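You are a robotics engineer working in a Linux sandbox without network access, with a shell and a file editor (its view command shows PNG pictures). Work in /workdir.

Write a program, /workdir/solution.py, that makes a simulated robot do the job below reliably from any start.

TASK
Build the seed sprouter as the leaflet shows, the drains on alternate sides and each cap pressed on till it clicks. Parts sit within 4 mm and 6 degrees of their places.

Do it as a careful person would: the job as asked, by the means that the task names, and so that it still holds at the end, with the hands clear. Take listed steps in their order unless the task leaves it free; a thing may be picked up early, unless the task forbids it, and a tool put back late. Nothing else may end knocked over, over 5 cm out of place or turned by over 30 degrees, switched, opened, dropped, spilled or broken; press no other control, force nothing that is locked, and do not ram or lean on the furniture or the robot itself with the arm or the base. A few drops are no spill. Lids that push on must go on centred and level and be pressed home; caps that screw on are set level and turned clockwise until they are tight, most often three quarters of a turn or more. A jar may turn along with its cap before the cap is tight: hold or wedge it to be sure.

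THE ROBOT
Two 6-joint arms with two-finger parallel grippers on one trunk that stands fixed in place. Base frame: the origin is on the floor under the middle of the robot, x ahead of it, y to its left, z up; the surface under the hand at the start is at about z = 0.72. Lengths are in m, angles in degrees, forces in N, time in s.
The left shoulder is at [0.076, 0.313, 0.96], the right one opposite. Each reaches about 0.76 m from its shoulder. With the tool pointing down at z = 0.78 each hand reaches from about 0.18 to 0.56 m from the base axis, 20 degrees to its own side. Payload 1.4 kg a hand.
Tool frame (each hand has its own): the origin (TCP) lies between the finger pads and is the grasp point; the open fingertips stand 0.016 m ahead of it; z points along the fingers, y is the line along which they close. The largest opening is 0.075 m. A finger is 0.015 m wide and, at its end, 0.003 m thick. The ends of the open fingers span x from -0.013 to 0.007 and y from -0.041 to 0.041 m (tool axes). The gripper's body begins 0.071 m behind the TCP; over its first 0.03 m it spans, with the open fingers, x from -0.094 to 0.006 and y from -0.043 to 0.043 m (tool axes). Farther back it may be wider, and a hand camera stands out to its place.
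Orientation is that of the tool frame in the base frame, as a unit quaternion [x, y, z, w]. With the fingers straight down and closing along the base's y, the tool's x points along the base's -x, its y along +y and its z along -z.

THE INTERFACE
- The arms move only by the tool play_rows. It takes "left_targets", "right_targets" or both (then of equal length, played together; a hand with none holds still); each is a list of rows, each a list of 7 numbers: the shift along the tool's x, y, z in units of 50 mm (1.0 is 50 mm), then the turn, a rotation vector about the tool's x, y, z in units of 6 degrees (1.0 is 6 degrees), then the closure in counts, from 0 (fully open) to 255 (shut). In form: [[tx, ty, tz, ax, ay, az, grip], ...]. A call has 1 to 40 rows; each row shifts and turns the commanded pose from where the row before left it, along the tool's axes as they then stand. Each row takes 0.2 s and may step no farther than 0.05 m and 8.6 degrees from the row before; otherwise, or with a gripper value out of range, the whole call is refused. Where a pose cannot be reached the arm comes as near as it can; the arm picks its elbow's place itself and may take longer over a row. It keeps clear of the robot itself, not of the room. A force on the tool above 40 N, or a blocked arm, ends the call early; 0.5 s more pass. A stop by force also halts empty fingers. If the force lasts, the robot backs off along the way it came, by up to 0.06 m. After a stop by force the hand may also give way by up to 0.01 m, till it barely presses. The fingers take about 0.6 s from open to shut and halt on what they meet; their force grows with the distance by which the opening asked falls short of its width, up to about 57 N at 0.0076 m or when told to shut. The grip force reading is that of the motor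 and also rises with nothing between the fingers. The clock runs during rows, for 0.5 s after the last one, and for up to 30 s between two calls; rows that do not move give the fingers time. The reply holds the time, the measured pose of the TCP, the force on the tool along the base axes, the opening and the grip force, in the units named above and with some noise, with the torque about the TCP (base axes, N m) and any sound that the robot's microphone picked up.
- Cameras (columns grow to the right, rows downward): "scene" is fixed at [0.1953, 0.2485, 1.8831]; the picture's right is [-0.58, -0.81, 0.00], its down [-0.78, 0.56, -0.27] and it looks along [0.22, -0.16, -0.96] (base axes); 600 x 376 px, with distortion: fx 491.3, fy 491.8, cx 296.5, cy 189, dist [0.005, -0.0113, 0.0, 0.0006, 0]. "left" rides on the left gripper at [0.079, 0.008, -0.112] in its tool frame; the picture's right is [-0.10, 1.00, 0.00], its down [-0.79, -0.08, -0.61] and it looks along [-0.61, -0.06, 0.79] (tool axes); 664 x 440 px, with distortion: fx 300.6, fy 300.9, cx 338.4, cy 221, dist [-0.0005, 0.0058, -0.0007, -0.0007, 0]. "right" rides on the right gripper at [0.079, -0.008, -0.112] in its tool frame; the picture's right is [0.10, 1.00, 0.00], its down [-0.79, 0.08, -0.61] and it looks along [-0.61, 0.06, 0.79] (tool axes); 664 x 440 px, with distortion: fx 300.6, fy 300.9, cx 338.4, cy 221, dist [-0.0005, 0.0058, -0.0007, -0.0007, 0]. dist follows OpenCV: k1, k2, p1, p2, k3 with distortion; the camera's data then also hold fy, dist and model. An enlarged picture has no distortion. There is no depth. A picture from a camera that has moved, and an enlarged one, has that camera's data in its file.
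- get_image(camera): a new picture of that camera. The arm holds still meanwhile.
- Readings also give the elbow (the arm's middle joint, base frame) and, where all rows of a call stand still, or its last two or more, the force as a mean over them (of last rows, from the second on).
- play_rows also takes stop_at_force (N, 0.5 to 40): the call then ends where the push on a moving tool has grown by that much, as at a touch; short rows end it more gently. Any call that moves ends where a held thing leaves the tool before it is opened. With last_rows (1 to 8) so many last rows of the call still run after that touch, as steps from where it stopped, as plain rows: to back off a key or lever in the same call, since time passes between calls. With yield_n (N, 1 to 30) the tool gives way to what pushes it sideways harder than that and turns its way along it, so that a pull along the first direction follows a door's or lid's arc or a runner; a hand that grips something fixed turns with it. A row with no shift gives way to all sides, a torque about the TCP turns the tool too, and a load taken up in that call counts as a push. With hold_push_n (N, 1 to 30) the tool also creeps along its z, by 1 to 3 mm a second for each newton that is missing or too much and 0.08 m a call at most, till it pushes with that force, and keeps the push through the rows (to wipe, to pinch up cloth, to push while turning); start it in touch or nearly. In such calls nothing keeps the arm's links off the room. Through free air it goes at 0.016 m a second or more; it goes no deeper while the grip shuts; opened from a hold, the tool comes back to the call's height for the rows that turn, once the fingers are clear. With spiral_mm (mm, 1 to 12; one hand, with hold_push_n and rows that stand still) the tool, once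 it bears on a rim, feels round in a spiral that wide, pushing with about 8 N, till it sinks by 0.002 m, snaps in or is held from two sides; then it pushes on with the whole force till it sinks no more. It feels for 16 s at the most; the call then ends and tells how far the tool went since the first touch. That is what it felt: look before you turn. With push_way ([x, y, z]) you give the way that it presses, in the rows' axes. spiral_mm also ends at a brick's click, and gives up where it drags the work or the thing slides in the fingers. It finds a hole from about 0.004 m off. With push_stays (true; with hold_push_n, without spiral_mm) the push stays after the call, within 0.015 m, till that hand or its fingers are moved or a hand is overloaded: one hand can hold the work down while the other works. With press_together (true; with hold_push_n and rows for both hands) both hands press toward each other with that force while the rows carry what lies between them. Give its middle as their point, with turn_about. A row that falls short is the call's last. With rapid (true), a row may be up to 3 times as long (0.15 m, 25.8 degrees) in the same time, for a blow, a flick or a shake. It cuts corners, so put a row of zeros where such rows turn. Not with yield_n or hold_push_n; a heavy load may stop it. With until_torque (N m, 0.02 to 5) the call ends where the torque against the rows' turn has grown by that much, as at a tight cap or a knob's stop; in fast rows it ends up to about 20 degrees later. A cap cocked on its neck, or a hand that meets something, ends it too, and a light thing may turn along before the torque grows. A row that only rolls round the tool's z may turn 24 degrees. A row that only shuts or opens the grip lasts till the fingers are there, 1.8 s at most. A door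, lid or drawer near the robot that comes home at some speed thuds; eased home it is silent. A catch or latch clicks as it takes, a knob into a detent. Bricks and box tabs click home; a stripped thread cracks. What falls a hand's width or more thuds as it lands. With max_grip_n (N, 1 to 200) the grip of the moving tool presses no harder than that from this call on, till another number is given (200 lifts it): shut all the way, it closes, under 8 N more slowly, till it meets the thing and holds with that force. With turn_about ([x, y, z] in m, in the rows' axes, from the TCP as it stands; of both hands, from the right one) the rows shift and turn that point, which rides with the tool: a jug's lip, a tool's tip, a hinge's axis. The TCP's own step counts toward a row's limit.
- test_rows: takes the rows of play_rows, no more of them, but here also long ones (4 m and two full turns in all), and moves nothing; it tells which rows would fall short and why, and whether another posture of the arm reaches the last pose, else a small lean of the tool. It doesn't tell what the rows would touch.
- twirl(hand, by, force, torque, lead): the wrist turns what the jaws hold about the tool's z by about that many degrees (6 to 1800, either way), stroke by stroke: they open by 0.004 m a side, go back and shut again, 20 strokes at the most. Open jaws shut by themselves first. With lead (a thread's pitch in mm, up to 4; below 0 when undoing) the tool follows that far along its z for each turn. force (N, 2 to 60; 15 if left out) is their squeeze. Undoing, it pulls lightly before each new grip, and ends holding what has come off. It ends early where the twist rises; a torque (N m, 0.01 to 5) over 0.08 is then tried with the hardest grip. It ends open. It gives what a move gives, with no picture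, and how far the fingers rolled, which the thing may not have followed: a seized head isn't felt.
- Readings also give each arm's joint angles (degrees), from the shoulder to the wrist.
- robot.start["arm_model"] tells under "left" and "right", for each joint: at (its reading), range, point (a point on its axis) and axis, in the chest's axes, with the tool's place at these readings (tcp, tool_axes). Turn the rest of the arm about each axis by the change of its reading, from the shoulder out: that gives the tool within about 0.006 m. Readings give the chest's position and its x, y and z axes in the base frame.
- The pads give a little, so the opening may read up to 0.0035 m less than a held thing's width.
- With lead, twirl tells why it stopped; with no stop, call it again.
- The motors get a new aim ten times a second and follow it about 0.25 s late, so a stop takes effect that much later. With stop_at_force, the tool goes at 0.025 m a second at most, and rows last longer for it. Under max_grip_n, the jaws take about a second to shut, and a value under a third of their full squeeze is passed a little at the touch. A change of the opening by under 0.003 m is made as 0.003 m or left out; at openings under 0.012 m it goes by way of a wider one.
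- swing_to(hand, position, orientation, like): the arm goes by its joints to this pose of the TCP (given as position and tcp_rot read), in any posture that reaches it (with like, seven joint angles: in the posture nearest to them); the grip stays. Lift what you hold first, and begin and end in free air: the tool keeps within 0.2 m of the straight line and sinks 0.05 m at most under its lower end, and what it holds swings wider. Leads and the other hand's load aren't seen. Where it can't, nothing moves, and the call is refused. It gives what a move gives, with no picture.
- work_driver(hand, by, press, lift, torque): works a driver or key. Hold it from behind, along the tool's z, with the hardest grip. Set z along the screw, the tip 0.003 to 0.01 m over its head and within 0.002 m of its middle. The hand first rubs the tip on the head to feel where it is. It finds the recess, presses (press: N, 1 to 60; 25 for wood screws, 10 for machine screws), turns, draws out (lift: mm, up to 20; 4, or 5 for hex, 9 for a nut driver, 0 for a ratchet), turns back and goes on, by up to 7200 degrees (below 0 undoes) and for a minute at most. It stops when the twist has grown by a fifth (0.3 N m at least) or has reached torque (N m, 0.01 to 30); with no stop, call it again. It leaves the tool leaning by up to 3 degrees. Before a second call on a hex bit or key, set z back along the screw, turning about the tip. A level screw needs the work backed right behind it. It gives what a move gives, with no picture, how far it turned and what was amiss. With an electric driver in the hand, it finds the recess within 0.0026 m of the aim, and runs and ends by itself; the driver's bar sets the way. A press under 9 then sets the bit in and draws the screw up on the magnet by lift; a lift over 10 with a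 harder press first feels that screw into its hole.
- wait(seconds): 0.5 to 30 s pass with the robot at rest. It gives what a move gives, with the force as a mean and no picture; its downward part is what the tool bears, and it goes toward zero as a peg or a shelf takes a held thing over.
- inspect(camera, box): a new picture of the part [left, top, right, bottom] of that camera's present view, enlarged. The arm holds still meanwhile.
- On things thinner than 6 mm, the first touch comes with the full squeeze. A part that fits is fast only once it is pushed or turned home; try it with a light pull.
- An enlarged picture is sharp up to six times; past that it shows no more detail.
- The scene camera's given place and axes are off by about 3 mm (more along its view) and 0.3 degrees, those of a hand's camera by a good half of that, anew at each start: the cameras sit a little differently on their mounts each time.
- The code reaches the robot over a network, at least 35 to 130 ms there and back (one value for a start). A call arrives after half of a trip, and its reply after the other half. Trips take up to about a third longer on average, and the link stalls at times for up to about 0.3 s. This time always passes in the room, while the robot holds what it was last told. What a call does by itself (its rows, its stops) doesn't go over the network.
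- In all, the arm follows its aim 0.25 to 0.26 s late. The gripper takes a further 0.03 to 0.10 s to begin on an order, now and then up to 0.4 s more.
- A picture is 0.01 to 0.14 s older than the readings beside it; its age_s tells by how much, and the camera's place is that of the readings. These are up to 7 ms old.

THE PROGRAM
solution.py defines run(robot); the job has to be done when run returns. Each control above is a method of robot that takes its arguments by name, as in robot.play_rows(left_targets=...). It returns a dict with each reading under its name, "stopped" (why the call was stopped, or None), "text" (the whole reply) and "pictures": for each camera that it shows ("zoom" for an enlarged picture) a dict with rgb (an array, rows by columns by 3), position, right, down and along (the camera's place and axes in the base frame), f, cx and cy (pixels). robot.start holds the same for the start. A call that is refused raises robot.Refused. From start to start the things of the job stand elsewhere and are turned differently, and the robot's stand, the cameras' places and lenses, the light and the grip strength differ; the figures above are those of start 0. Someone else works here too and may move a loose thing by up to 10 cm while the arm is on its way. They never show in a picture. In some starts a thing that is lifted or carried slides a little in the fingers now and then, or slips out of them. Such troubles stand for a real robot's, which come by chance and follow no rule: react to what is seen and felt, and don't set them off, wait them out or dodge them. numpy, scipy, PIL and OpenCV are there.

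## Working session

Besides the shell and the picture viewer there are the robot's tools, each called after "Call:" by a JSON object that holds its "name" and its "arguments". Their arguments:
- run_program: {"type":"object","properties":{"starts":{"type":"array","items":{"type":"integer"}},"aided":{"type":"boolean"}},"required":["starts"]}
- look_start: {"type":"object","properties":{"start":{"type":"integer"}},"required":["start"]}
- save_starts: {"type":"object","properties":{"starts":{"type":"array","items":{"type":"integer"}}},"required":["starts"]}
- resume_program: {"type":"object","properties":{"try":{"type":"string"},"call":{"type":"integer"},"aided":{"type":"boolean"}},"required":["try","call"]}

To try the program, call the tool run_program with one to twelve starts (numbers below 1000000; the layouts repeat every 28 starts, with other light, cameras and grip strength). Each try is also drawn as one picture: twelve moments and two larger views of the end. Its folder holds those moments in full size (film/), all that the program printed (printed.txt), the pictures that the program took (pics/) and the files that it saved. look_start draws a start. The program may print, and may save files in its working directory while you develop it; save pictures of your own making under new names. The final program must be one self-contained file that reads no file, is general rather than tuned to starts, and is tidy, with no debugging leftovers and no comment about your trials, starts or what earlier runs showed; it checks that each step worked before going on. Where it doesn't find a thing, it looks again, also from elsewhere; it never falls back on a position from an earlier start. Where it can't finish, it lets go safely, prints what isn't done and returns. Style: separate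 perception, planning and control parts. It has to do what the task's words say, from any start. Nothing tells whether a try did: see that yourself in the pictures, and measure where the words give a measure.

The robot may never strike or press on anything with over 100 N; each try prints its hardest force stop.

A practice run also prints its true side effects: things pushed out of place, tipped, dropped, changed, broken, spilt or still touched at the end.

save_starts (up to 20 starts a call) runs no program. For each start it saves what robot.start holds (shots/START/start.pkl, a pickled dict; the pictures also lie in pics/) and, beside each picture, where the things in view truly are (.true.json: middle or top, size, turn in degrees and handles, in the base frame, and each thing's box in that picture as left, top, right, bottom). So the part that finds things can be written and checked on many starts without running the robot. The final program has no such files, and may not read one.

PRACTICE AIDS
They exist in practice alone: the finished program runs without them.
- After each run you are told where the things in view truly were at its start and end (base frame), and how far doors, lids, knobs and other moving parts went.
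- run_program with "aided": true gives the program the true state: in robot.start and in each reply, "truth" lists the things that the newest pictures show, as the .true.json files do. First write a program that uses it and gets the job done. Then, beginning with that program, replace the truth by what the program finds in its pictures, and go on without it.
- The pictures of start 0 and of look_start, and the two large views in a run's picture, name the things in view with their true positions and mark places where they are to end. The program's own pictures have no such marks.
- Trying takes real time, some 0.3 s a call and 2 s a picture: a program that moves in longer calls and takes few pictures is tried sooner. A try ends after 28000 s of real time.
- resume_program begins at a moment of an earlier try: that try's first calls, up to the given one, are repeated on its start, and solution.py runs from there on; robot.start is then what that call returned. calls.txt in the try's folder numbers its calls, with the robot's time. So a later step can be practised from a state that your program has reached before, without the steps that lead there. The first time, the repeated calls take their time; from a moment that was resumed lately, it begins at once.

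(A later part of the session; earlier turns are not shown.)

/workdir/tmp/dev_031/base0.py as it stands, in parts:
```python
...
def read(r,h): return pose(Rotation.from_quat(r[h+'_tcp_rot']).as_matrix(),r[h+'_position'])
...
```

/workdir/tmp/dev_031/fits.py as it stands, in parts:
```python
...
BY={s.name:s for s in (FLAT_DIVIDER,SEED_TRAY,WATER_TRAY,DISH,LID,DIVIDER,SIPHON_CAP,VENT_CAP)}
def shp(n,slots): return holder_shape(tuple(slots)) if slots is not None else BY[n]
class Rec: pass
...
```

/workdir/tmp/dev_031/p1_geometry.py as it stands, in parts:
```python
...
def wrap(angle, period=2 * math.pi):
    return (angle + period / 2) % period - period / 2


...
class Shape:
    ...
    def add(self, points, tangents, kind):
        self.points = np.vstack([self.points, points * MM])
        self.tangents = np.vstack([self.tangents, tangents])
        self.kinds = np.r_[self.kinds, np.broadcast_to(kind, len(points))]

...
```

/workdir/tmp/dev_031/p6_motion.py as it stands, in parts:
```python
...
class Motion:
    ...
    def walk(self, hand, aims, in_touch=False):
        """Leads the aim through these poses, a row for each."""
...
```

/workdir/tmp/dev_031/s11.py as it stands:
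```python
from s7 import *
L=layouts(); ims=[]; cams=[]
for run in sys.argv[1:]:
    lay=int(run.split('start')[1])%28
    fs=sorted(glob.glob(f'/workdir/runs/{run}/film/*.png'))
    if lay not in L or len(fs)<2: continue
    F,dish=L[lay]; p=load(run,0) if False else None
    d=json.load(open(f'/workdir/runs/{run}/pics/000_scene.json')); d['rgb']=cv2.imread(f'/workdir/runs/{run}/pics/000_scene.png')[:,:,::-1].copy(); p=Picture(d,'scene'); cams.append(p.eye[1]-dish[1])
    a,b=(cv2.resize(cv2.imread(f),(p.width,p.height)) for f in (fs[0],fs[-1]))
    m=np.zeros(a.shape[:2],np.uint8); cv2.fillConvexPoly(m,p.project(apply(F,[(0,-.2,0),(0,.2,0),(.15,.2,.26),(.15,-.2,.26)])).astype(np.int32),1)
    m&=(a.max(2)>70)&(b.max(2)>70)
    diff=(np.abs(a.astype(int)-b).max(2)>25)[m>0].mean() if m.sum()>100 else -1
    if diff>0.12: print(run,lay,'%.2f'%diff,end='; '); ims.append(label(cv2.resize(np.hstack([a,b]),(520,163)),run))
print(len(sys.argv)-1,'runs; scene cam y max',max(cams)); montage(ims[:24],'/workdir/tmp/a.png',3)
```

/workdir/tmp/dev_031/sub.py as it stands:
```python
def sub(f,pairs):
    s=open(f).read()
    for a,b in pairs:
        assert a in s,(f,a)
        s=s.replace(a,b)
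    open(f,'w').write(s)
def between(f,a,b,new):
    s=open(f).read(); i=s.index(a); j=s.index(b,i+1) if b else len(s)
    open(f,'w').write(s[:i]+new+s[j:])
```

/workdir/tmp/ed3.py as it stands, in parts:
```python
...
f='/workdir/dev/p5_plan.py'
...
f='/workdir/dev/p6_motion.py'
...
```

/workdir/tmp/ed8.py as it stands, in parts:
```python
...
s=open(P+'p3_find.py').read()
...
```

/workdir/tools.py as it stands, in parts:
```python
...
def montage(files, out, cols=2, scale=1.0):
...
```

View /workdir/runs/031_start120/film.png

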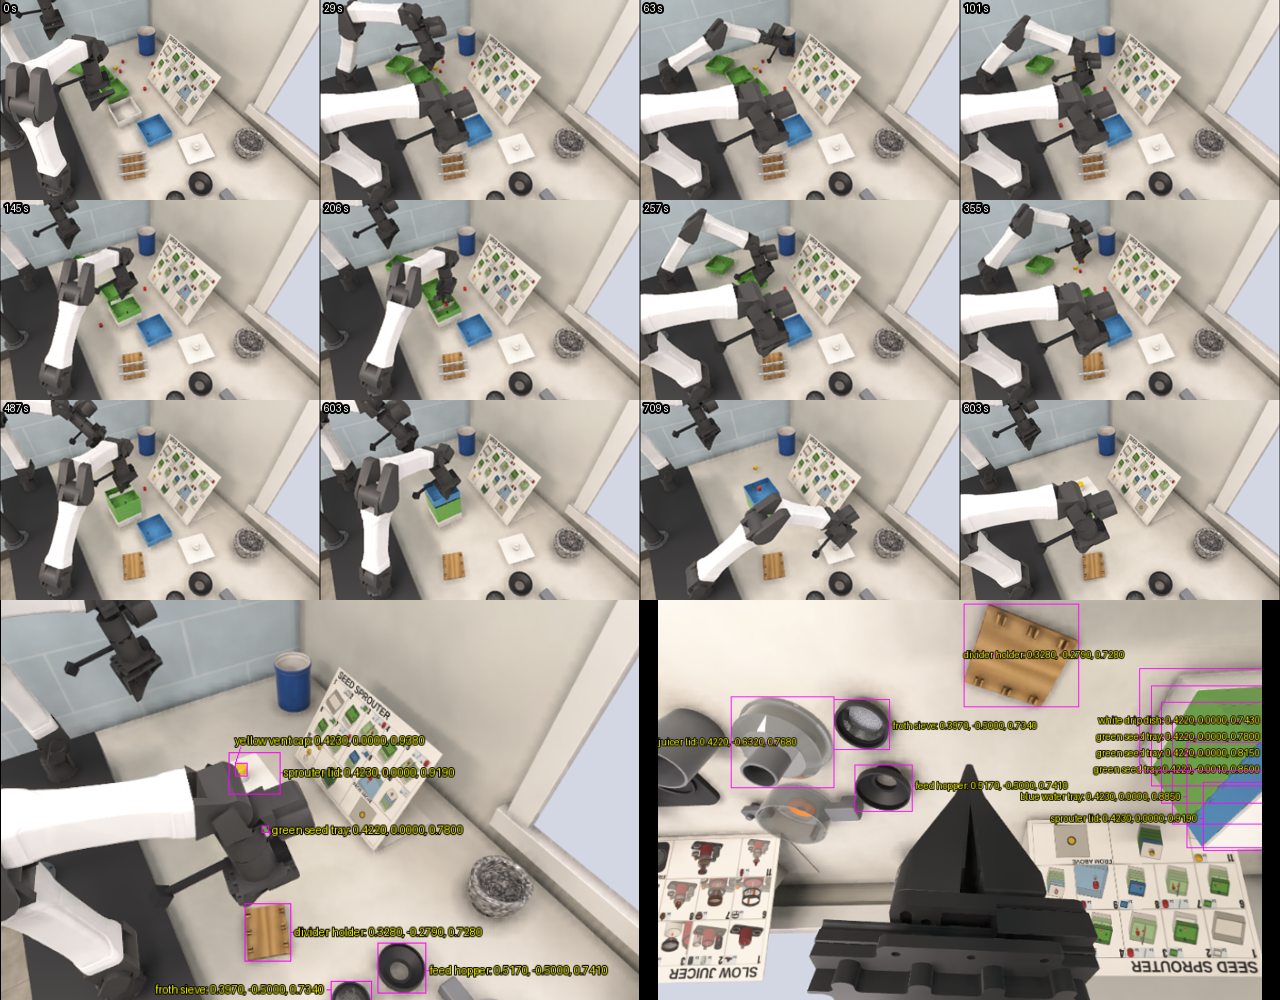

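```bash
cd /workdir/dev && sed -n 1,4p fits.py && python3 - <<'E'
from sub import *
sub('fits.py',[("def shp(n,slots)","BY.update({f[0].name:f[0] for f in globals().get('FIXTURES',())})\ndef shp(n,slots)")])
sub('s11.py',[("; montage(ims[:24]","; ims and montage(ims[:24]")])
E
python3 s13.py 031_start120 031_start98 | tail -2; cat p2_fit.py
```

```text
import zlib
BY={s.name:s for s in (FLAT_DIVIDER,SEED_TRAY,WATER_TRAY,DISH,LID,DIVIDER,SIPHON_CAP,VENT_CAP)}
def shp(n,slots): return holder_shape(tuple(slots)) if slots is not None else BY[n]
class Rec: pass
031_start120 
031_start98 
# ======================================================================================
# Perception
# ======================================================================================


# Each colour's range of hue (degrees), saturation and value.
COLOURS = {"red": ((-22, 14), (0.45, 1), (0.2, 1)), "yellow": ((36, 64), (0.5, 1), (0.4, 1)),
           "wood": ((16, 46), (0.33, 0.9), (0.12, 0.85)), "green": ((72, 150), (0.35, 1), (0.1, 1)),
           "blue": ((190, 230), (0.4, 1), (0.15, 1)), "white": ((-30, 330), (0, 0.22), (0.35, 1))}


def to_hsv(rgb):
    hsv = cv2.cvtColor(np.clip(rgb, 0, 1).astype(np.float32), cv2.COLOR_RGB2HSV)
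    hsv[..., 0] = (hsv[..., 0] + 30) % 360 - 30
    return hsv


def resemblance(tones, colour):
    """From 0 to 1: how well these tones pass for the colour, in shade or sheen too."""
    if colour == "wood":
        return np.maximum(resemblance(tones, "yellow"), resemblance(tones, "white"))
    hue, saturation, value = np.moveaxis(to_hsv(tones ** 2), -1, 0)
    if colour == "white":
        return np.clip((0.5 - saturation) / 0.15, 0, 1) * np.clip((value - 0.12) / 0.1, 0, 1)
    low, high = COLOURS[colour][0]
    return np.clip((saturation - 0.12) / 0.13, 0, 1) * (hue > low - 20) * (hue < high + 15)


class Picture:
    """A camera's view: its lens, the best guess of its true pose, its pixels, and what the grippers hide."""

    def __init__(self, data, camera):
        self.camera = camera
        self.rgb = np.asarray(data["rgb"])
        self.height, self.width = self.rgb.shape[:2]
        u, _, v = np.linalg.svd(np.column_stack([data["right"], data["down"], data["along"]]))
        self.read_pose = pose(u @ v, data["position"])
        self.pose = self.read_pose
        self.focal = np.array([data["f"], data.get("fy", data["f"])], float)
        self.centre = np.array([data["cx"], data["cy"]], float) - 0.5
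        self.lens = np.array(data.get("dist", np.zeros(5)), float)
        self.tones = cv2.GaussianBlur(np.sqrt(self.rgb.astype(np.float32) / 255), (0, 0), 0.6)
        self.hidden = np.zeros((self.height, self.width), np.uint8)

    def moved(self, frame):
        """The same lens at another pose, to foresee what it would show."""
        view = copy.copy(self)
        view.pose, view.hidden = frame, np.zeros_like(self.hidden)
        return view

    @property
    def eye(self):
        return self.pose[:3, 3]

    def project(self, points):
        local = apply(inverse(self.pose), points)
        depth = np.maximum(local[..., 2], 5 * MM)
        x, y = local[..., 0] / depth, local[..., 1] / depth
        k1, k2, p1, p2, k3 = self.lens
        r = np.minimum(x * x + y * y, 3.0)
        gain = 1 + r * (k1 + r * (k2 + r * k3))
        return np.stack([x * gain + p2 * r + 2 * (p1 * x * y + p2 * x * x) * (r < 3),
                         y * gain + p1 * r + 2 * (p2 * x * y + p1 * y * y) * (r < 3)], -1) * self.focal + self.centre

    def rays(self, pixels):
        plain = (np.asarray(pixels, float).reshape(-1, 1, 2) - self.centre) / self.focal
        plain = cv2.undistortPoints(plain, np.eye(3), self.lens).reshape(-1, 2)
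        ways = np.c_[plain, np.ones(len(plain))] @ self.pose[:3, :3].T
        return ways / np.linalg.norm(ways, axis=1)[:, None]

    def on_level(self, pixels, z):
        ways = self.rays(pixels)
        return self.eye + ways * ((z - self.eye[2]) / np.minimum(ways[:, 2], -0.02))[:, None]

    def shows(self, pixels, border=3):
        column, row = np.round(np.clip(pixels, -1, 1e4)).astype(int).T
        inside = (column >= border) & (column < self.width - border) & (row >= border) & (row < self.height - border)
        return inside & (self.hidden[np.clip(row, 0, self.height - 1), np.clip(column, 0, self.width - 1)] == 0)

    def hide(self, hulls, margin):
        """Marks convex bodies (corner points in the base frame), grown by the margin, as hiding."""
        for corners in hulls:
            depth = apply(inverse(self.pose), corners)[:, 2]
            if depth.min() > 15 * MM:
                outline = cv2.convexHull(np.clip(self.project(corners), -5000, 5000).round().astype(np.int32))
                cv2.fillConvexPoly(self.hidden, outline, 1)
                cv2.polylines(self.hidden, [outline], True, 1, max(1, int(2 * margin * self.focal[0] / depth.mean())))


def sample(image, pixels):
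    pixels = pixels.astype(np.float32)
    return cv2.remap(image, pixels[..., 0], pixels[..., 1], cv2.INTER_LINEAR, borderMode=cv2.BORDER_REPLICATE)


def hidden_by(bodies, points, eye):
    """Which of the points these bodies hide from the eye."""
    hidden = np.zeros(len(points), bool)
    for shape, frame in bodies:
        back = inverse(frame)
        hidden |= shape.hides(apply(back, points), apply(back, eye))
    return hidden


def visible_edges(picture, shape, frame, others=()):
    """The part's edge points (base frame) that should show, with their tangents and kinds."""
    eye = apply(inverse(frame), picture.eye)
    points, tangents, kinds = shape.edges(eye)
    keep = ~shape.hides(points, eye)
    points = apply(frame, points)
    keep &= ~hidden_by(others, points, picture.eye)
    keep &= picture.shows(picture.project(points)) & ((points - picture.eye) @ picture.pose[:3, 2] > 20 * MM)
    return points[keep], tangents[keep] @ frame[:3, :3].T, kinds[keep]


class EdgeEvidence:
    """For each visible edge point of a part: the picture's edges across it, and how a step moves it."""

    CANDIDATES = 5

    def __init__(self, picture, shape, frame, doubt, others):
        points, tangents, self.kinds = visible_edges(picture, shape, frame, others)
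        self.count = len(points)
        if not self.count:
            return
        pixels = picture.project(points)
        along = picture.project(points + 0.1 * MM * tangents) - pixels
        along /= np.linalg.norm(along, axis=1)[:, None] + 1e-12
        across = np.c_[-along[:, 1], along[:, 0]]
        slope = np.stack([((picture.project(points + 0.01 * MM * axis) - pixels) * across).sum(1) / (0.01 * MM)
                          for axis in np.eye(3)], 1)
        self.jacobian = np.c_[slope, np.cross(points - frame[:3, 3], slope)]
        sway = np.sqrt(np.einsum("ni,ij,nj->n", self.jacobian, doubt, self.jacobian))
        per_mm = float(np.median(np.linalg.norm(slope, axis=1))) * MM
        self.grain = max(1.0, per_mm / 3.5)
        self.reach = float(np.clip(2.5 * np.percentile(sway, 80), 4, 45 * self.grain))
        self.jacobian /= self.grain
        self.worth = np.where(self.kinds == MAIN, 1.0, 0.6)
        back, aside = inverse(frame), slope / np.linalg.norm(slope, axis=1)[:, None] * 0.8 * MM
        covered = [shape.hides(apply(back, points + way * aside), apply(back, picture.eye), behind=True) for way in (-1, 1)]
        self._find_candidates(picture, pixels, along, across, per_mm, covered, shape.colour)

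    def _find_candidates(self, picture, pixels, along, across, per_mm, covered, colour):
        gap = int(round(2 * self.grain))
        width = max(3, int(round(2.2 * per_mm)))
        pad = max(gap, width)
        offsets = np.arange(-int(2 * self.reach) - pad, int(2 * self.reach) + pad + 1) * 0.5
        line = pixels[:, None] + across[:, None] * offsets[None, :, None]
        profile = np.mean([sample(picture.tones, line + along[:, None] * a) for a in (-3, -1.5, 0, 1.5, 3)], axis=0)
        size = len(offsets)

        def part(shift):
            return profile[:, pad + shift:size - pad + shift]

        response = np.linalg.norm(part(gap) - part(-gap), axis=2)
        groove = np.minimum(part(width).sum(2), part(-width).sum(2)) - part(0).sum(2)
        smooth = (part(width) + part(-width)).sum(2) / 2 - part(0).sum(2)
        ring = self.kinds == RING
        response[ring] = np.maximum(smooth, 0)[ring]
        peaks = np.zeros_like(response)
        peaks[:, 1:-1] = response[:, 1:-1] * ((response[:, 1:-1] > response[:, :-2]) & (response[:, 1:-1] >= response[:, 2:]))
        peaks[ring] *= (groove > 0.3 * smooth)[ring]
        coloured = resemblance(profile, colour)
        tint = np.maximum(covered[0][:, None] * coloured[:, :-2 * pad], covered[1][:, None] * coloured[:, 2 * pad:])
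        tint = np.where((covered[0] | covered[1])[:, None], 0.4 + 0.6 * tint, 1.0).astype(np.float32)
        best = np.clip(np.argsort(-peaks * tint, axis=1)[:, :self.CANDIDATES], 1, peaks.shape[1] - 2)
        rows = np.arange(len(peaks))[:, None]
        before, at, after = response[rows, best - 1], response[rows, best], response[rows, best + 1]
        fine = np.clip(0.5 * (before - after) / np.minimum(before - 2 * at + after, -1e-9), -0.5, 0.5)
        self.offsets = offsets[pad + best] + 0.5 * fine
        strength = peaks[rows, best] ** 2
        found = pixels[:, None] + across[:, None] * self.offsets[..., None]
        shown = picture.shows(found.reshape(-1, 2), 1).reshape(best.shape)
        self.weights = strength / (strength + 0.016 ** 2) * tint[rows, best] * shown
        self.offsets = (self.offsets / self.grain).astype(np.float32)

    def likeness(self, steps, width, stride=1):
        """For each step, edge point and candidate: how well they agree."""
        moved = (steps @ self.jacobian[::stride].T).astype(np.float32)
        miss = self.offsets[None, ::stride] - moved[:, :, None]
        return self.weights[::stride] * np.exp(-0.5 * np.minimum((miss / width) ** 2, 40))

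    def gain(self, steps, width, stride):
        return 0.25 * stride * np.log(self.likeness(steps, width, stride).max(2) + 0.25) @ self.worth[::stride]

    def normal_equations(self, steps, width):
        like = self.likeness(steps, width)
        share = like / (like.sum(2, keepdims=True) + 0.15) * (self.worth / (4 * max(width, 0.7) ** 2))[:, None]
        return (self.jacobian.T * share.sum(2)[:, None]) @ self.jacobian, (share * self.offsets).sum(2) @ self.jacobian


class Fit:
    """A fitted pose, what the picture tells of it, and the share of each kind of edge that was found.

    Information and pull are the two sides of the normal equations for the step from the guess.
    """

    def __init__(self, guess, frame, information, pull, kinds, support):
        self.guess, self.frame, self.information, self.pull = guess, frame, information, pull
        self.seen = int((kinds == MAIN).sum())
        shown = np.array([(kinds == kind).sum() > 5 for kind in (MAIN, MINOR, RING)])
        shares = [float(support[kinds == kind].mean()) if shown[kind] else 0.0 for kind in (MAIN, MINOR, RING)]
        self.main, self.minor, self.rings = shares
        self.score = float(np.average(shares, weights=shown * (2, 1, 1) + 1e-9))


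def fit_edges(picture, shape, guess, doubt, others=()):
    """Fits the part's pose to the edges in the picture. Doubt is the covariance of the guess."""
    belief = np.linalg.inv(doubt)
    frame, search = guess, doubt
    result = Fit(guess, guess, np.zeros((6, 6)), np.zeros(6), np.zeros(0), np.zeros(0))
    for turn in range(3):
        evidence = EdgeEvidence(picture, shape, frame, search, others)
        if evidence.count < 12:
            break
        home, reach = step_between(frame, guess), evidence.reach / evidence.grain

        def merit(steps, width, stride=1):
            away = steps - home
            return evidence.gain(steps, width, stride) - 0.5 * np.einsum("ki,ij,kj->k", away, belief, away)

        steps, widths = np.zeros((1, 6)), (1.2, 0.8, 0.6, 0.6)
        if turn == 0 and reach > 4.5:
            draws = np.random.default_rng(0).standard_normal((1500, 6)) * np.linspace(0.2, 1.1, 1500)[:, None]
            draws = draws @ np.linalg.cholesky(search).T
            coarse = max(1.5, reach / 7)
            ranked = np.argsort(-merit(draws, coarse, max(1, evidence.count // 130)))
            steps, widths = np.vstack([steps, draws[ranked[:15]]]), np.geomspace(coarse, 0.6, 12)
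        for width in widths:
            information, pull = evidence.normal_equations(steps, width)
            steps = np.linalg.solve(information + belief, (pull + belief @ home)[..., None])[..., 0]
        best = int(np.argmax(merit(steps, 0.8)))
        frame = nudged(frame, steps[best])
        result = Fit(guess, frame, information[best], (information[best] + belief) @ step_between(guess, frame),
                     evidence.kinds, evidence.likeness(steps[best:best + 1], 1.0)[0].max(1))
        search = np.linalg.inv(information[best] + belief)
    return result


def fit_widely(picture, shape, guess, doubt, others):
    """Like fit_edges, but splits a doubt that is too wide for one search along its widest direction.

    A divider's long edges fit anywhere along its length, so that its ends need a finer search.
    """
    variances, ways = np.linalg.eigh(doubt[:3, :3])
    if variances[-1] < ((7 if shape in DIVIDERS else 20) * MM) ** 2:
        return fit_edges(picture, shape, guess, doubt, others)
    widest = doubt[:, :3] @ ways[:, -1] / math.sqrt(variances[-1])
    fits = [fit_edges(picture, shape, nudged(guess, share * widest), doubt - 0.85 * np.outer(widest, widest), others)
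            for share in np.linspace(-2.1, 2.1, 7)]
    return max(fits, key=lambda fit: fit.score * min(fit.seen, 80, 0.8 * max(each.seen for each in fits)))
```

```bash
cd /workdir/dev && cat p3_find.py
```

```text
TABLE_LOW, TABLE_HIGH = np.array([0.13, -0.62]), np.array([0.93, 0.80])


def colour_masks(picture):
    """Where each colour shows, once the camera's cast is taken out."""
    rgb = cv2.GaussianBlur(picture.rgb.astype(np.float32) / 255, (0, 0), 0.6)
    grey = rgb[(rgb.min(2) > 0.72 * rgb.max(2)) & (rgb.min(2) > 0.3)]
    if len(grey) > 2000:
        cast = np.median(grey, axis=0)
        rgb = rgb * (cast.mean() / cast)
    hsv = to_hsv(rgb)
    return {name: cv2.inRange(hsv, *np.array(ranges, float).T) // 255 for name, ranges in COLOURS.items()}


class TopView:
    """A picture laid out on a level plane, with the direction and strength of its edges."""

    CELL = 2.5 * MM

    def __init__(self, picture, z):
        self.z = z
        grid = np.stack(np.meshgrid(*(np.arange(a, b, self.CELL) for a, b in zip(TABLE_LOW, TABLE_HIGH)), [z]), -1)[:, :, 0]
        self.pixels = picture.project(grid)
        ahead = (grid - picture.eye) @ picture.pose[:3, 2] > 30 * MM
        self.shown = (picture.shows(self.pixels.reshape(-1, 2)).reshape(ahead.shape) & ahead).astype(np.uint8)
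        self.shown = cv2.erode(self.shown, np.ones((3, 3), np.uint8)).astype(np.float32)
        top = cv2.GaussianBlur(sample(picture.tones, self.pixels), (0, 0), 0.5)
        dx, dy = (cv2.Sobel(top, cv2.CV_32F, a, 1 - a, scale=1 / 8) for a in (1, 0))
        xx, yy, xy = (dx * dx).sum(2), (dy * dy).sum(2), (dx * dy).sum(2)
        self.doubled = np.dstack([xx - yy, 2 * xy]) * (self.shown / (xx + yy + 0.012 ** 2))[..., None]

    def rectangles(self, half_x, half_y, count):
        """The best places for a rectangle of this size: (score, frame), best first."""
        height, width = self.shown.shape
        best, best_yaw = np.zeros((height, width), np.float32), np.zeros((height, width), np.float32)
        for yaw in np.arange(0, 90 if half_x == half_y else 180, 6) * DEG:
            score = self._score(yaw, half_x, half_y)
            best_yaw[score > best] = yaw
            best = np.maximum(best, score)
        best = cv2.GaussianBlur(best, (0, 0), 1.0)
        found = []
        for _ in range(count):
            _, score, _, (column, row) = cv2.minMaxLoc(best)
            found.append((score, upright(*(TABLE_LOW + self.CELL * np.array([column, row])), TABLE, best_yaw[row, column])))
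            cv2.circle(best, (column, row), int(20 * MM / self.CELL), 0, -1)
        return found

    def _score(self, yaw, half_x, half_y):
        height, width = self.shown.shape
        size = int(math.hypot(height, width))
        warp = cv2.getRotationMatrix2D((width / 2, height / 2), yaw / DEG, 1)
        warp[:, 2] += ((size - width) / 2, (size - height) / 2)
        aligned = self.doubled @ np.array([math.cos(2 * yaw), math.sin(2 * yaw)], np.float32)
        aligned, shown = (cv2.warpAffine(image, warp, (size, size)) for image in (aligned, self.shown))
        sides = []
        for sign, axis, across, along in ((1, 1, half_x, half_y), (-1, 0, half_y, half_x)):
            window = (1, int(1.8 * along / self.CELL))[::sign]
            share = cv2.blur(shown, window)
            line = (cv2.blur(np.maximum(sign * aligned, 0) ** 3, window) + 0.06) / (share + 0.2) * 1.2
            line = cv2.dilate(line, np.ones((1, 5)[::sign], np.uint8))
            sides += [np.roll(line, way * round(across / self.CELL), axis) for way in (-1, 1)]
        return cv2.warpAffine(np.prod(sides, axis=0) ** 0.25, warp, (width, height), flags=cv2.WARP_INVERSE_MAP)

    def share(self, mask, frame, half_x, half_y):
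        """The share of a rectangle's shown area that the mask covers."""
        steps = np.linspace(-1, 1, 12)
        points = apply(frame, np.stack(np.meshgrid(steps * half_x, steps * half_y, [0.0]), -1).reshape(-1, 3))
        cells = ((points[:, :2] - TABLE_LOW) / self.CELL)[None]
        shown = sample(self.shown, cells)
        return float((sample(mask, sample(self.pixels, cells)) * shown).sum() / (shown.sum() + 20))


def mishap_turns(shape):
    """The ways other than level in which a fallen part may come to rest: a cap topples, the rest get propped up."""
    if shape in CAPS:
        return [rot_y(math.pi)] + [rot_z(yaw * DEG) @ rot_y(90 * DEG) for yaw in range(0, 360, 30)]
    if shape is FLAT_DIVIDER:
        return [rot((tilt * DEG, 0, 0)) for tilt in (-9, 9, -18, 18)] + [rot_y(tilt * DEG) for tilt in (-22, 22, -45, 45)]
    return [rot(rot_z(way * DEG)[:, 1] * 11 * DEG) for way in range(0, 360, 180 if shape is DIVIDER else 60)]


class Sighting:
    """A hint that a part rests on a level: the pixel of a point on its axis, that point's height in the part, and its yaw."""

    def __init__(self, shape, pixel, level, height, yaw=0.0, score=0.0):
        self.shape, self.pixel, self.level, self.height, self.yaw, self.score = shape, pixel, level, height, yaw, score

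    def frame(self, picture, turn=np.eye(3)):
        """Where the part is, if it rests turned like this."""
        turn = rot_z(self.yaw) @ turn
        mark = turn[:, 2] * self.height
        return pose(turn, picture.on_level(self.pixel, self.level + mark[2] - (self.shape.corners @ turn[2]).min())[0] - mark)


# The level rectangles that parts are known by: height, half sizes (mm), least share of the part's colour, and the parts.
OUTLINES = ((44, 64, 64, 0.5, (DISH, *TRAYS)), (9, 65, 65, 0.5, (LID,)), (3, 11, 61, 0.5, (FLAT_DIVIDER,)), (8, 58, 45, 0.25, HOLDERS))


def rectangle_sightings(picture, masks, shapes, levels):
    """Where the larger parts may rest: the lowest first, and of these the clearest."""
    sightings = []
    for (z, half_x, half_y, least, group), level in itertools.product(OUTLINES, levels):
        if shapes.intersection(group):
            view = TopView(picture, level + z * MM)
            for (score, frame), shape in itertools.product(view.rectangles(half_x * MM, half_y * MM, 12), shapes.intersection(group)):
                if score > 0.42 and view.share(masks[shape.colour], frame, 0.65 * half_x * MM, 0.65 * half_y * MM) > least:
                    sightings.append(Sighting(shape, picture.project((*frame[:2, 3], view.z)), level, z * MM, yaw_of(frame), score))
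    return sorted(sightings, key=lambda sighting: (sighting.level, -sighting.score))


def cap_sightings(picture, masks, shapes, levels):
    """Spots of a cap's colour and size."""
    sightings = []
    for shape in shapes.intersection(CAPS):
        _, _, stats, centres = cv2.connectedComponentsWithStats(masks[shape.colour] & (1 - picture.hidden))
        for (area, pixel), level in itertools.product(zip(stats[1:, cv2.CC_STAT_AREA], centres[1:]), levels):
            place = picture.on_level(pixel, level + shape.middle[2])[0]
            way = place - picture.eye
            slant = way @ picture.pose[:3, 2] / length(way)
            expected = shape.size[0] * shape.size[2] * 1.15 * (picture.focal[0] / length(way)) ** 2 / slant ** 3
            if 0.45 < area / expected < 1.7 and np.all((place[:2] > TABLE_LOW) & (place[:2] < TABLE_HIGH)):
                sightings.append(Sighting(shape, pixel, level, shape.middle[2]))
    return sightings


def fit_drain(picture, shape, frame, others):
    """Of a tray's four quarter turns, the fit whose rings round the drain show best; or None if that is unclear."""
    fits = sorted((fit_edges(picture, shape, frame @ pose(rot_z(turn * 90 * DEG)), spread(MM, 0.5 * DEG), others)
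                   for turn in range(4)), key=lambda fit: -fit.rings)
    return fits[0] if fits[0].rings > 1.4 * fits[1].rings else None


def streak_sightings(picture, masks, trays):
    """White streaks within the trays that have these frames: dividers that may have fallen in."""
    steps, sightings = np.arange(-60, 61, 2) * MM, []
    for frame in trays:
        grid = apply(frame, np.stack(np.meshgrid(steps, steps, [22 * MM]), -1)[:, :, 0])
        white = sample(masks["white"] & (1 - picture.hidden), picture.project(grid))
        _, labels, stats, _ = cv2.connectedComponentsWithStats(white)
        for label in 1 + np.flatnonzero(stats[1:, cv2.CC_STAT_AREA] > 150):
            middle = grid[labels == label].mean(0)
            way = np.linalg.svd(grid[labels == label] - middle, full_matrices=False)[2][0]
            sightings.append(Sighting(FLAT_DIVIDER, picture.project(middle), frame[2, 3] + FLOOR * MM, 3 * MM, math.atan2(-way[0], way[1])))
    return sightings


def stands_out(picture, frame, others):
    """Whether a flat divider at this frame faces the camera and is whiter than what lies round it, on each side that shows."""
    steps, sight = [], picture.eye - frame[:3, 3]
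    for way, run in ((1, 0, 0), (0, 54, 0)), ((-1, 0, 0), (0, 54, 0)), ((0, 1, 0), (7, 0, 0)), ((0, -1, 0), (7, 0, 0)):
        edge = way * FLAT_DIVIDER.size / 2 + np.linspace(-MM, MM, 12)[:, None] * run
        points = apply(frame, np.vstack([edge + (out * np.array(way) + z * UP) * MM for out, z in ((-3, 3), (3, 3), (3, 0))]))
        pixels = picture.project(points)
        shown = (picture.shows(pixels) & ~hidden_by(others, points + 3 * MM * UP, picture.eye)).reshape(3, -1).all(0)
        white = sample(picture.tones, pixels[None])[0].min(1).reshape(3, -1)
        steps.append(np.percentile((white[0] - white[1:].min(0))[shown], 30) if shown.sum() > 3 else None)
    return sight @ frame[:3, 2] > 0.4 * length(sight) and None not in steps[:2] and all(step is None or step > 0.03 for step in steps)


# What else stands tall by the table's parts: its shape, its stance over a spot, and the spots to try as ranges of x and y.
FIXTURES = ((leaflet_shape(), pose(rot_y(29.8 * DEG)) @ pose(None, (0.1, 0, 0)), (0.55, 0.9), (-0.3, 0.36)),
            (crock_shape(), pose(), (0.5, 1.0), (-0.6, 0.8)),
            (wall_shape(), pose(None, (0, 0.1, 0)), (0.5, 0.51), (0.5, 0.86)))


def find_fixture(pictures, shape, stance, xs, ys, others):
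    """The frame of a fixture: its best fit in one of the pictures that the rest of them bear out; or None."""
    spots = [(x, y, TABLE) for x in np.arange(*xs, 0.05) for y in np.arange(*ys, 0.05)]
    for picture in pictures:
        coloured = sample(colour_masks(picture)[shape.colour], picture.project(np.array([spots])))[0]
        fits = [fit_edges(picture, shape, shifted(stance, spot), on_table(shape, 22 * MM, 6 * DEG), others)
                for spot, likely in zip(spots, coloured) if likely or shape.colour == "white"]
        for fit in sorted(fits, key=lambda fit: -fit.main * min(fit.seen, 70))[:1]:
            checks = [fit_edges(each, shape, fit.frame, spread(4 * MM, 0.5 * DEG), others) for each in pictures]
            if sum(check.seen * (check.main - 0.8) for check in checks) > 8:
                return fit.frame
    return None


def convincing(picture, shape, fit, others, fallen):
    """Whether a fit in an enlarged picture shows that the part is there."""
    if shape is FLAT_DIVIDER:
        return fit.seen >= 50 and fit.main > 0.62 and stands_out(picture, fit.frame, others)
    return fit.seen >= 30 and fit.main > 0.66 + 0.08 * fallen and (shape in CAPS or fit.minor > 0.45)
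```

```bash
cd /workdir && python3 -c "import black" ; python3 -c "import yapf"; python3 -c "import autopep8"; python3 --version; cat dev/p[0-9]*_*.py | awk '{l=length($0); if(l>140)a++; else if(l>130)b++; else if(l>120)c++; else if(l>110) d++} END{print a,b,c,d}'; python3 - <<'E'
import ast,glob
for f in sorted(glob.glob('/workdir/dev/p[0-9]*_*.py')):
    t=ast.parse(open(f).read()); out=[]
    for n in t.body:
        for m in [n]+(n.body if isinstance(n,ast.ClassDef) else []):
            if isinstance(m,(ast.FunctionDef,ast.ClassDef)) and not ast.get_docstring(m) and m.name!='__init__': out.append(('' if m is n else n.name+'.')+m.name+'(%d)'%(m.end_lineno-m.lineno))
    print(f[13:],' '.join(out))
E
grep -c "slipped out" runs/02[23]_*/printed.txt runs/029*/printed.txt runs/030*/printed.txt runs/031*/printed.txt | grep -v ":0"
```

```text
Python 3.13.15
3 37 68 90
p1_geometry.py rot(1) rotvec(1) rot_z(2) rot_y(2) pose(5) inverse(1) shifted(3) upright(1) yaw_of(1) tilt_of(1) toppled(1) levelled(1) wrap(1) length(1) skew(1) Box(12) Box.distance(2) Cylinder.crossing(7) Cylinder.distance(3) Shape.add(3) Shape.line(3) Shape.rectangle(3) Shape.circle(4) Shape.distance(1) add_rim(5) tray_shape(9) dish_shape(4) lid_shape(9) cap_shape(7) divider_shape(9) crock_shape(6) other_hand(1)
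p2_fit.py to_hsv(3) Picture.eye(1) Picture.project(8) Picture.rays(4) Picture.on_level(2) Picture.shows(3) sample(2) EdgeEvidence._find_candidates(32) EdgeEvidence.gain(1) EdgeEvidence.normal_equations(3)
p3_find.py TopView._score(14)
p4_world.py World._grow(2) World._rows(3) World.joints(1) World.tool(1) World.mount(1) World._carrier(1) World.camera_pose(1) World.frame(1) World.bodies(1) World.loose(1) World.held(1) World.dish(1) World._part_rows(3) World._seen_rows(1) World.camera_doubt(2) World.add(2) Eyes.picture(1) Eyes._well_shown(2)
p5_plan.py grasps_of(21) Seat.frame(1) Seat.moved(1) table_seat(1)
p6_motion.py Motion.aim(1) Motion.lift(2) Motion.back_off(2) Motion.grip(4)
p7_job.py viewpoint(2) Scout.park(1) Scout.scan(4) Scout.scan_from(7) Handler.holds(2) Handler.feel_held(2) Handler.bring(1) Handler.check_base(3) Handler.let_go(5) Handler.set_down(10) Job.load(1) Job.run(8) run(1)Traceback (most recent call last):
  File "<string>", line 1, in <module>
    import black
ModuleNotFoundError: No module named 'black'
Traceback (most recent call last):
  File "<string>", line 1, in <module>
    import yapf
ModuleNotFoundError: No module named 'yapf'
Traceback (most recent call last):
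  File "<string>", line 1, in <module>
    import autopep8
ModuleNotFoundError: No module named 'autopep8'
```

```bash
cd /workdir && grep -h MISHAP runs/02[23]_*/trace.txt runs/029*/trace.txt runs/030*/trace.txt runs/031*/trace.txt | sed 's/.*MISHAP//' | cut -c1-110 | sort | uniq -c | sort -rn; grep -l "left the\|slipped\|leaves" runs/0[123]*/printed.txt
```

```text
     14  no siphon cap is within reach
      6  the siphon cap is not where it was
      5  the divider does not sit right
      4  the siphon cap does not go in
      3  the divider does not line up
      3  the divider cannot be made out
      2  the water tray is not where it was
      2  the water tray has been moved
      2  the siphon cap does not line up
      2  the seed tray is not where it was
      2  the lid has been moved
      1  the siphon cap has been moved
      1  the seed tray does not line up
      1  the left hand has met something on its way down
      1  the left arm was stopped: stopped in row 9 (left hand): the held thing left the tool; the commanded pose is n
      1  the left arm was stopped: stopped in row 7 (left hand): the held thing left the tool; the commanded pose is n
      1  the left arm was stopped: stopped in row 6 (left hand): the held thing left the tool; the commanded pose is n
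      1  the divider holder has been moved
runs/014_start3/printed.txt
runs/017_start29/printed.txt
runs/017_start31/printed.txt
runs/018_start34/printed.txt
runs/018_start37/printed.txt
runs/018_start40/printed.txt
runs/021_start12/printed.txt
runs/021_start2/printed.txt
runs/022_start66/printed.txt
runs/023_start18/printed.txt
runs/023_start20/printed.txt
```

```bash
cd /workdir && cat > tmp/wrap.py <<'E'
import ast,glob,io,tokenize,textwrap,re,sys
W=120
def bare(s):
    t=ast.parse(s)
    for n in ast.walk(t):
        if isinstance(n,(ast.FunctionDef,ast.ClassDef,ast.Module)) and ast.get_docstring(n): n.body=n.body[1:]
    return ast.dump(t)
def once(s,skip):
    L=s.split('\n'); toks=list(tokenize.generate_tokens(io.StringIO(s).readline))
    for i,l in enumerate(L):
        if len(l)<=W or l in skip: continue
        ind=' '*(len(l)-len(l.lstrip())); b=l.strip()
        if b.startswith('#'):
            L[i:i+1]=textwrap.wrap(b[2:],W,initial_indent=ind+'# ',subsequent_indent=ind+'# '); return '\n'.join(L)
        if b.startswith('"""') and b.endswith('"""'):
            m=re.match(r'(.*?\.) (.*)',b[3:-3])
            if m and len(ind+m[1])+3<=W:
                L[i:i+1]=[ind+'"""'+m[1],'']+textwrap.wrap(m[2],W-15,initial_indent=ind,subsequent_indent=ind)+[ind+'"""']; return '\n'.join(L)
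            skip.add(l); continue
        stack=[]; c=[]; prev=None
        for t in toks:
            if t.start[0]==i+1 and stack and prev and prev.end[0]==i+1:
                pr={'for':0,'if':1,'else':1,'or':1,'and':1}.get(t.string) if t.type==tokenize.NAME else None
                if prev.string==',': pr=2
                if t.string in '+-' and t.string and prev.end[1]<t.start[1] and prev.string!=',' and (prev.type!=tokenize.OP or prev.string in ')]'): pr=3
                if pr is not None:
                    head=l[:t.start[1]].rstrip(); tail=' '*stack[-1]+l[t.start[1]:]
                    if len(head)<=W and len(tail)<=W and len(tail)<len(l)-10: c.append(((len(stack),pr,-len(head)),head,tail))
            if t.type==tokenize.OP and t.string in '([{': stack.append(t.end[1])
            if t.type==tokenize.OP and t.string in ')]}': stack.pop()
            prev=t
        if c and min(c)[0][0]<=2 and not b.startswith(('if ','while ','elif ')) :
            L[i:i+1]=min(c)[1:]; return '\n'.join(L)
        skip.add(l)
for f in sorted(glob.glob('/workdir/dev/p[0-9]*_*.py')):
    s0=s=open(f).read(); skip=set()
    while (n:=once(s,skip)): s=n
    assert bare(s)==bare(s0); open(f,'w').write(s)
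E
python3 tmp/wrap.py; cd dev; for f in p[0-9]*_*.py; do diff ../tmp/dev_031/$f $f | grep '^>' | cut -c3-; done | head -230
```

```text
            for box in (Box((low, -half, bottom + 0.5), (high, half, top)),
                        Box((-half, low, bottom + 0.5), (half, high, top)))]
    solids = walls(FOOT, RIM) + [Box((-INNER, -INNER, FOOT + 0.5), (INNER, INNER, FLOOR)),
                                 Cylinder(5, FLOOR, 22, DRAIN)]
    shape = Shape("drip dish", "white", (130, 130, 46), walls(0, 46) + [Box((-INNER, -INNER, 0.5), (INNER, INNER, 3))],
                  90)
    shape = Shape("lid", "white", (130, 130, 40),
                  [Box((-OUTER, -OUTER, FOOT + 0.4), (OUTER, OUTER, FLOOR)), knob, nipple], 90)
TOWER = Shape("finished sprouter", None, (130, 130, 206),
              [Box((-OUTER, -OUTER, 0), (OUTER, OUTER, 190)), Cylinder(16, 0, 206)])
    pieces = [(skin(hull, 3.5 * MM if hull[:, 2].min() > -35 * MM else 10 * MM, False), 0.0)
              for hull in hulls[:-len(BODY)]]
    return np.vstack([points for points, _ in pieces]), np.concatenate([np.full(len(points), room)
                                                                        for points, room in pieces])
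        return tools, np.stack(points + points[-1:],
                               -2), np.stack([UP + 0 * outward, normal, normal, normal, hinge, along], -2)
        centres = [shoulder, (shoulder + 2 * elbow) / 3, elbow] + [crook + share * (knuckle - crook)
                                                                   for share in np.linspace(0, 1, 6)]
        covered = [shape.hides(apply(back, points + way * aside), apply(back, picture.eye), behind=True)
                   for way in (-1, 1)]
        grid = np.stack(np.meshgrid(*(np.arange(a, b, self.CELL) for a, b in zip(TABLE_LOW, TABLE_HIGH)), [z]),
                        -1)[:, :, 0]
        return [rot((tilt * DEG, 0, 0)) for tilt in (-9, 9, -18, 18)] + [rot_y(tilt * DEG)
                                                                         for tilt in (-22, 22, -45, 45)]
        return pose(turn, picture.on_level(self.pixel, self.level + mark[2] - (self.shape.corners @ turn[2]).min())[0]
                    - mark)
# The level rectangles that parts are known by: height, half sizes (mm), least share of the part's colour, and the
# parts.
OUTLINES = ((44, 64, 64, 0.5, (DISH, *TRAYS)), (9, 65, 65, 0.5, (LID,)), (3, 11, 61, 0.5, (FLAT_DIVIDER,)),
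            (8, 58, 45, 0.25, HOLDERS))
            for (score, frame), shape in itertools.product(view.rectangles(half_x * MM, half_y * MM, 12),
                                                           shapes.intersection(group)):
                    sightings.append(Sighting(shape, picture.project((*frame[:2, 3], view.z)), level, z * MM,
                                              yaw_of(frame), score))
            sightings.append(Sighting(FLAT_DIVIDER, picture.project(middle), frame[2, 3] + FLOOR * MM, 3 * MM,
                                      math.atan2(-way[0], way[1])))
    return sight @ frame[:3, 2] > 0.4 * length(sight) and None not in steps[:2] and all(step is None or step > 0.03
                                                                                        for step in steps)
# What else stands tall by the table's parts: its shape, its stance over a spot, and the spots to try as ranges of x and
# y.
    ways = np.diag(np.r_[np.array([0.3, 0.5, 0.6, 4.0, 1.8, 2.6]) * DEG, np.array([3, 2.5, 3]) * MM,
                         np.array([0.3, 0.5, 0.15]) * DEG])
        self.given_mount = {camera: inverse(self.read.get(camera, pose())) @ lens.read_pose
                            for camera, lens in self.lens.items()}
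        return frames + [part.frame @ upright(0, 0, FLOOR * MM)
                         for part in [self.summit()] if part and part.shape is SEED_TRAY]
                picture.hide(link_hulls(self.links_at(hand, self.joints_for(hand, tool))),
                             (10 if picture.camera in HANDS else 32) * MM)
        picture.pose = (self.tools_at(camera, ARMS[camera].solve(read)) if camera in HANDS
                        else read) @ self.mount(camera)
        rows = self._rows(self.mount_states[camera],
                          lever(self.camera_pose(camera)[:3, 3], point) @ axes_of(self._carrier(camera)))
        return self._rows(part.states, axes_of(self.tool(part.hand))) + self._tool_rows(part.hand,
                                                                                        self.frame(part)[:3, 3])
            pull = self.FIT_TRUST * turn @ fit.pull + information @ (step_between(self.frame(part), moved @ fit.guess)
                                                                     + rows @ total)
        points, _, kinds = visible_edges(world.view(camera), part.shape, world.frame(part),
                                         world.bodies(without=[part]))
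        """Measures a held part and the base under it in one picture, the better shown first.

        Tells what fit tells of each.
        """
        picture = self.close_up(camera, np.vstack([apply(world.frame(each), each.shape.corners) for each in slacks]),
                                8 * MM)
        order = sorted(slacks, key=lambda each: -shown_share(picture, each.shape, world.frame(each),
                                                             world.bodies(without=[each])))
        """Seeks the stack's top part round its last place, and moves all built parts with it.

        Tells whether it was found.
        """
        known = [part for part in world.parts if part.shape not in CAPS
                 and self._well_shown(view, part.shape, world.frame(part), [part])]
        sightings = [Sighting(DIVIDER, picture.project(slot[:3, 3]), slot[2, 3], 0.0, yaw_of(slot))
                     for slot in world.slots()]
            sightings += streak_sightings(picture, masks, [part.frame for part in world.loose() + [world.summit()]
                                                           if part and part.shape in TRAYS])
        for sighting in sightings + rectangle_sightings(picture, masks, shapes, levels) + cap_sightings(picture, masks,
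                                                                                                        shapes, levels):
        doubt = 2 * block_diag(np.outer(ray, ray) * (unsure[2, 2] + (sighting.level > TABLE) * (1.5 * MM) ** 2),
                               unsure[3:5, 3:5], 0.0)
        """The best fit from these guesses that leaves the part in a possible place, or None.

        Later guesses have to fit clearly better.
        """
                    and length(apart[:2]) < 0.3 * (shape.size[0] + other.size[0]) + (2 * doubt if other is shape
                                                                                     else 0):
    ((LID, FLAT_DIVIDER), (30, 38, 45, 52), (-110, -90, 90, 110)), (CAPS, (54, 58, 62, 66, 70), (-90, 90)))
                for shape in shapes}
# Tilts (degrees) at which a toppled cap may be set down: it rights itself from the first ones, and lies after the
# others.
    ways += [(pads_at((-short, 0, height + 1), 0, lean), FRAIL + short / 3) for short in (2.5, 5)
             for lean in (53, 55, 56.5)]
    ways += [(tool_pose(shape.middle, 0, lean * DEG) @ pose(None, (0, 0, -11.5 * MM)), FRAIL + 2)
             for lean in range(-180, 180, 10)]
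    """Where a part can be had: a known part itself, or a divider at an offset from it.

    The rest is what stays behind.
    """
        self.ground = np.vstack([self.ground]
                                + [apply(part.frame, part.shape.corners)[:, :2] for part in self.world.loose()])
        return lambda places: np.min([tree.query(places, distance_upper_bound=0.22)[0] - radius
                                      for tree, radius in trees], 0)
        """The cost of how near the hand comes to things on its way straight down to this pose.

        It may graze the table.
        """
        return 4 * math.exp(-min(gap.min(),
                                 floor) / (3 * MM)) + 7 * math.exp(-bulk / (7 * MM)) + (beyond / (30 * MM)) ** 2
            best = min(best, (strains[index] + self.risk(hand, tools[index], heights, opening, bodies), index),
                       key=lambda pair: pair[0])
            least = np.where(bool(seat.base) & (grasps.costs >= FRAIL), np.inf,
                             grasps.costs + taking.min(1) + leaving.min(1))
                cost, pick = self._safest(hand, picks[way],
                                          np.where(catches(picks[way], grasps.approach, bodies), np.inf, taking[way]),
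                                          PICK_HEIGHTS, grasps.approach, bodies + [(shape, start)],
                                          bound - least[way] + taking[way].min())
                    best = Carry(bound, hand, grasps.tools[way, pick],
                                 seat.moved(grasps.turns[place] @ grasps.turns[pick].T))
            cost = strains[index] + self.risk(part.hand, tools[index], seats[index].heights, grasps.release, bodies,
                                              -2 * MM)
        seats = (self.placing(part, self.rests(part.shape, near, bodies, tilt))
                 for tilt in CAP_TILTS if part.shape in CAPS or not tilt)
        grid = np.array([(x, y, TABLE + 15 * MM) for x in np.arange(0.28, 0.64, 0.02)
                         for y in np.arange(-0.4, 0.56, 0.02)])
            found = [Source(part, upright(slot * MM, 0, 8 * MM),
                            holder_shape(tuple(other for other in part.shape.slots if other != slot)))
                bodies = self.world.bodies(without=[source.part]) + [(source.rest,
                                                                      source.part.frame)] * bool(source.rest)
                    best = self.carry(part.shape, part.frame, rest, bodies, best.cost if best
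                                      else DEAREST + 2 * FRAIL) or best
        offers = [(upright(x, y, z, yaw * DEG), edge) for x in (0.3, 0.38, 0.46) for y in (-0.1, 0.0, 0.1)
                  for z in (0.9, 0.97)
            carry = cost < bound and self.carry(DIVIDER, frame, seat, bodies
                                                + [gripper_body(tool, world.opening[giver])], bound - cost, [taker])
                points, room = self.cloud(taker, world.joints_for(taker, raised(frame @ carry.grasp, PICK_HEIGHTS)),
                                          0.0, stride=4)
            costs = self.strain(hand, tools, PICK_HEIGHTS) + [2.5 * rank + (lean / 40) ** 2
                                                              for (rank, _), (lean, _) in stances]
                    and self.within_reach(part.shape, levelled(shifted(part.frame, (distance - 10 * MM) * way), TABLE),
                                          later):
                    cost += max(self.risk(hand, shifted(tool, share * distance * way), PICK_HEIGHTS, 0.0, bodies)
                                for share in (0, 0.5, 1))
                        best, bound = Carry(cost, hand, inverse(part.frame) @ tool,
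                                            table_seat(shifted(part.frame, distance * way))), cost
        for side, slope, distance, turn, above in itertools.product(range(-75, 76, 15), (32, 42, 52, 62),
                                                                    (0.23, 0.28, 0.33, 0.39),
            costs.append(8 * (distance - 0.23) + ((slope - 46) / 22) ** 2
                         + math.cos(heading - along) ** 2 * (part.shape not in TRAYS))
            view = world.mask(world.lens[hand].moved(poses[index] @ world.mount(hand)),
                              {hand: poses[index], worker: tools[1]})
            vias = [joints] + [np.clip(joints + np.array([0, back, fold, -back - fold, 0, 0]) * DEG, arm.LOW + 3 * DEG,
                                       arm.HIGH - 3 * DEG)
        rows = [[float(v) for v in np.r_[step[:3] / (50 * MM), step[3:] / (6 * DEG)]] + [self.closure[hand]]
                for step in steps]
        """Poses, one for a row, that pass along these frames, easing in and out.

        The pace is one for all steps or one for each.
        """
        sizes = np.array([max(length(step[:3]) / self.ROW_SHIFT, length(step[3:]) / self.ROW_TURN, 1e-6)
                          for step in steps])
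        marks = np.interp(effort[-1] * (shares - np.sin(2 * math.pi * shares) / (4 * math.pi)), effort,
                          np.arange(len(frames)))
VIEWPOINTS = {"left": ((-42, 0.25, 1.0, 3), (-12, 0.23, 1.01, 0), (22, 0.22, 1.01, 0), (14, 0.40, 1.0, 15),
                       (-12, 0.42, 1.0, 15),
        """Looks over the whole table.

        The dish, as the scene camera sees it, gives the hands' cameras a first bearing.
        """
        choices = sorted(((hand, view) for hand in HANDS for view in VIEWPOINTS[hand] if not self.world.held(hand)),
                         key=remoteness)
        """Turns a divider that was picked up flat onto its edge, and takes it with the other hand.

        Tells whether there was a way.
        """
        motion.push(hand, [shifted(start, share * (carry.seat.frame - part.frame)[:3, 3])
                           for share in np.linspace(0, 1.1, 6)], 3.0)
        miss = axes_of(seat.frame).T @ self.miss(part, seat) * ((0.6, 0.2, 1, 1, 0.5, 1) if part.shape is DIVIDER
                                                                else 1)
        """Lowers the part till something bears it.

        A cap goes in short steps, so that it presses little if it catches.
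        """
        """Lowers the part into its seat.

        Where it catches, it is lifted and lined up anew, a little farther aside each time.
        """
        """Moves the nearest loose tray or lid away from a place where it may bar or hide a part.

        Tells whether it did.
        """
        distances = {part: length((part.frame[:3, 3] - place)[:2])
                     for part in self.world.loose() if part.shape in (LID, *TRAYS)}
        """Repeats an action, recovering from mishaps, till it tells that it is done or the time is up.

        Tells whether it did.
        """
```

```bash
cd /workdir/dev; awk 'length($0)>120{print FILENAME":"FNR": "$0}' p[0-9]*_*.py
```

```text
p2_fit.py:161:         peaks[:, 1:-1] = response[:, 1:-1] * ((response[:, 1:-1] > response[:, :-2]) & (response[:, 1:-1] >= response[:, 2:]))
p3_find.py:45:             found.append((score, upright(*(TABLE_LOW + self.CELL * np.array([column, row])), TABLE, best_yaw[row, column])))
p3_find.py:85:     """A hint that a part rests on a level: the pixel of a point on its axis, that point's height in the part, and its yaw."""
p3_find.py:112:                 if score > 0.42 and view.share(masks[shape.colour], frame, 0.65 * half_x * MM, 0.65 * half_y * MM) > least:
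p3_find.py:156:     """Whether a flat divider at this frame faces the camera and is whiter than what lies round it, on each side that shows."""
p3_find.py:160:         points = apply(frame, np.vstack([edge + (out * np.array(way) + z * UP) * MM for out, z in ((-3, 3), (3, 3), (3, 0))]))
p4_world.py:141:         """The heights at which a fallen part may rest: the table, and the floors and rims of loose parts and of the stack."""
p4_world.py:153:         """The slack made wider along a divider's length, or made nil that way if it stands between the top tray's walls."""
p4_world.py:155:         if tray and length((self.frame(divider) - tray.frame)[:3, 3] - FLOOR * MM * UP) < 28 * MM and divider.shape is DIVIDER:
p4_world.py:405:         """Looks over all that the camera shows for the wanted shapes. Adds the parts that it finds, and gives their shapes.
p4_world.py:431:         """Finds the tall things round the parts in the pictures of the last scans, so that the arms can keep clear of them."""
p4_world.py:449:         if self._taken(shape, guesses[0], math.sqrt(unsure[0, 0] + unsure[1, 1])) or not self._well_shown(picture, shape, guesses[0]):
p4_world.py:485:                 if score > bound and not self._taken(shape, fit.frame) and (not fallen or self._rests(shape, fit.frame, 3 * MM)):
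p5_plan.py:77:         return Grasps(shape, 22, [(tips_at((0, offset * MM, 3 * MM), 90 * DEG, lean, 0), (lean / 25) ** 2 + ((abs(offset) - 36) / 25) ** 2)
p5_plan.py:345:         """The best carry of the part to a place on the table where the later bodies won't bar it, clear of the shunned ones; or None."""
p5_plan.py:482:                 for (a, lack_a), (b, lack_b) in itertools.product(detours(start), detours(goal))] if lack(start, goal) else [(0, 0, start, goal)]
p6_motion.py:104:         """Passes along these readings with a push straight down, by aiming each soft joint as far beyond as it gives."""
p7_job.py:83:         self.fallen |= bool(part.hand) or part.shape in CAPS or self.last_loss[2] > TABLE + 3 * MM or tilt_of(part.frame) > 2 * DEG
p7_job.py:93:         """Makes sure that the loose parts near a place, where the hand is about to go down, are still where they were."""
p7_job.py:268:         if not seen and self.see_held(watcher, part) is False and watcher in HANDS and not self.see_held(part.hand, part):
p7_job.py:340:             aside = pose(None, rot_z(137.5 * DEG * count)[:, 0] * math.sqrt(count % 16) * 0.45 * MM * (part.shape in CAPS and not stops))
p7_job.py:449:                 if carry := self.planner.rescue(part, self.lasting(), [(part.shape, part.frame), (SIPHON_CAP, upright(*place[:2], TABLE))]):
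```

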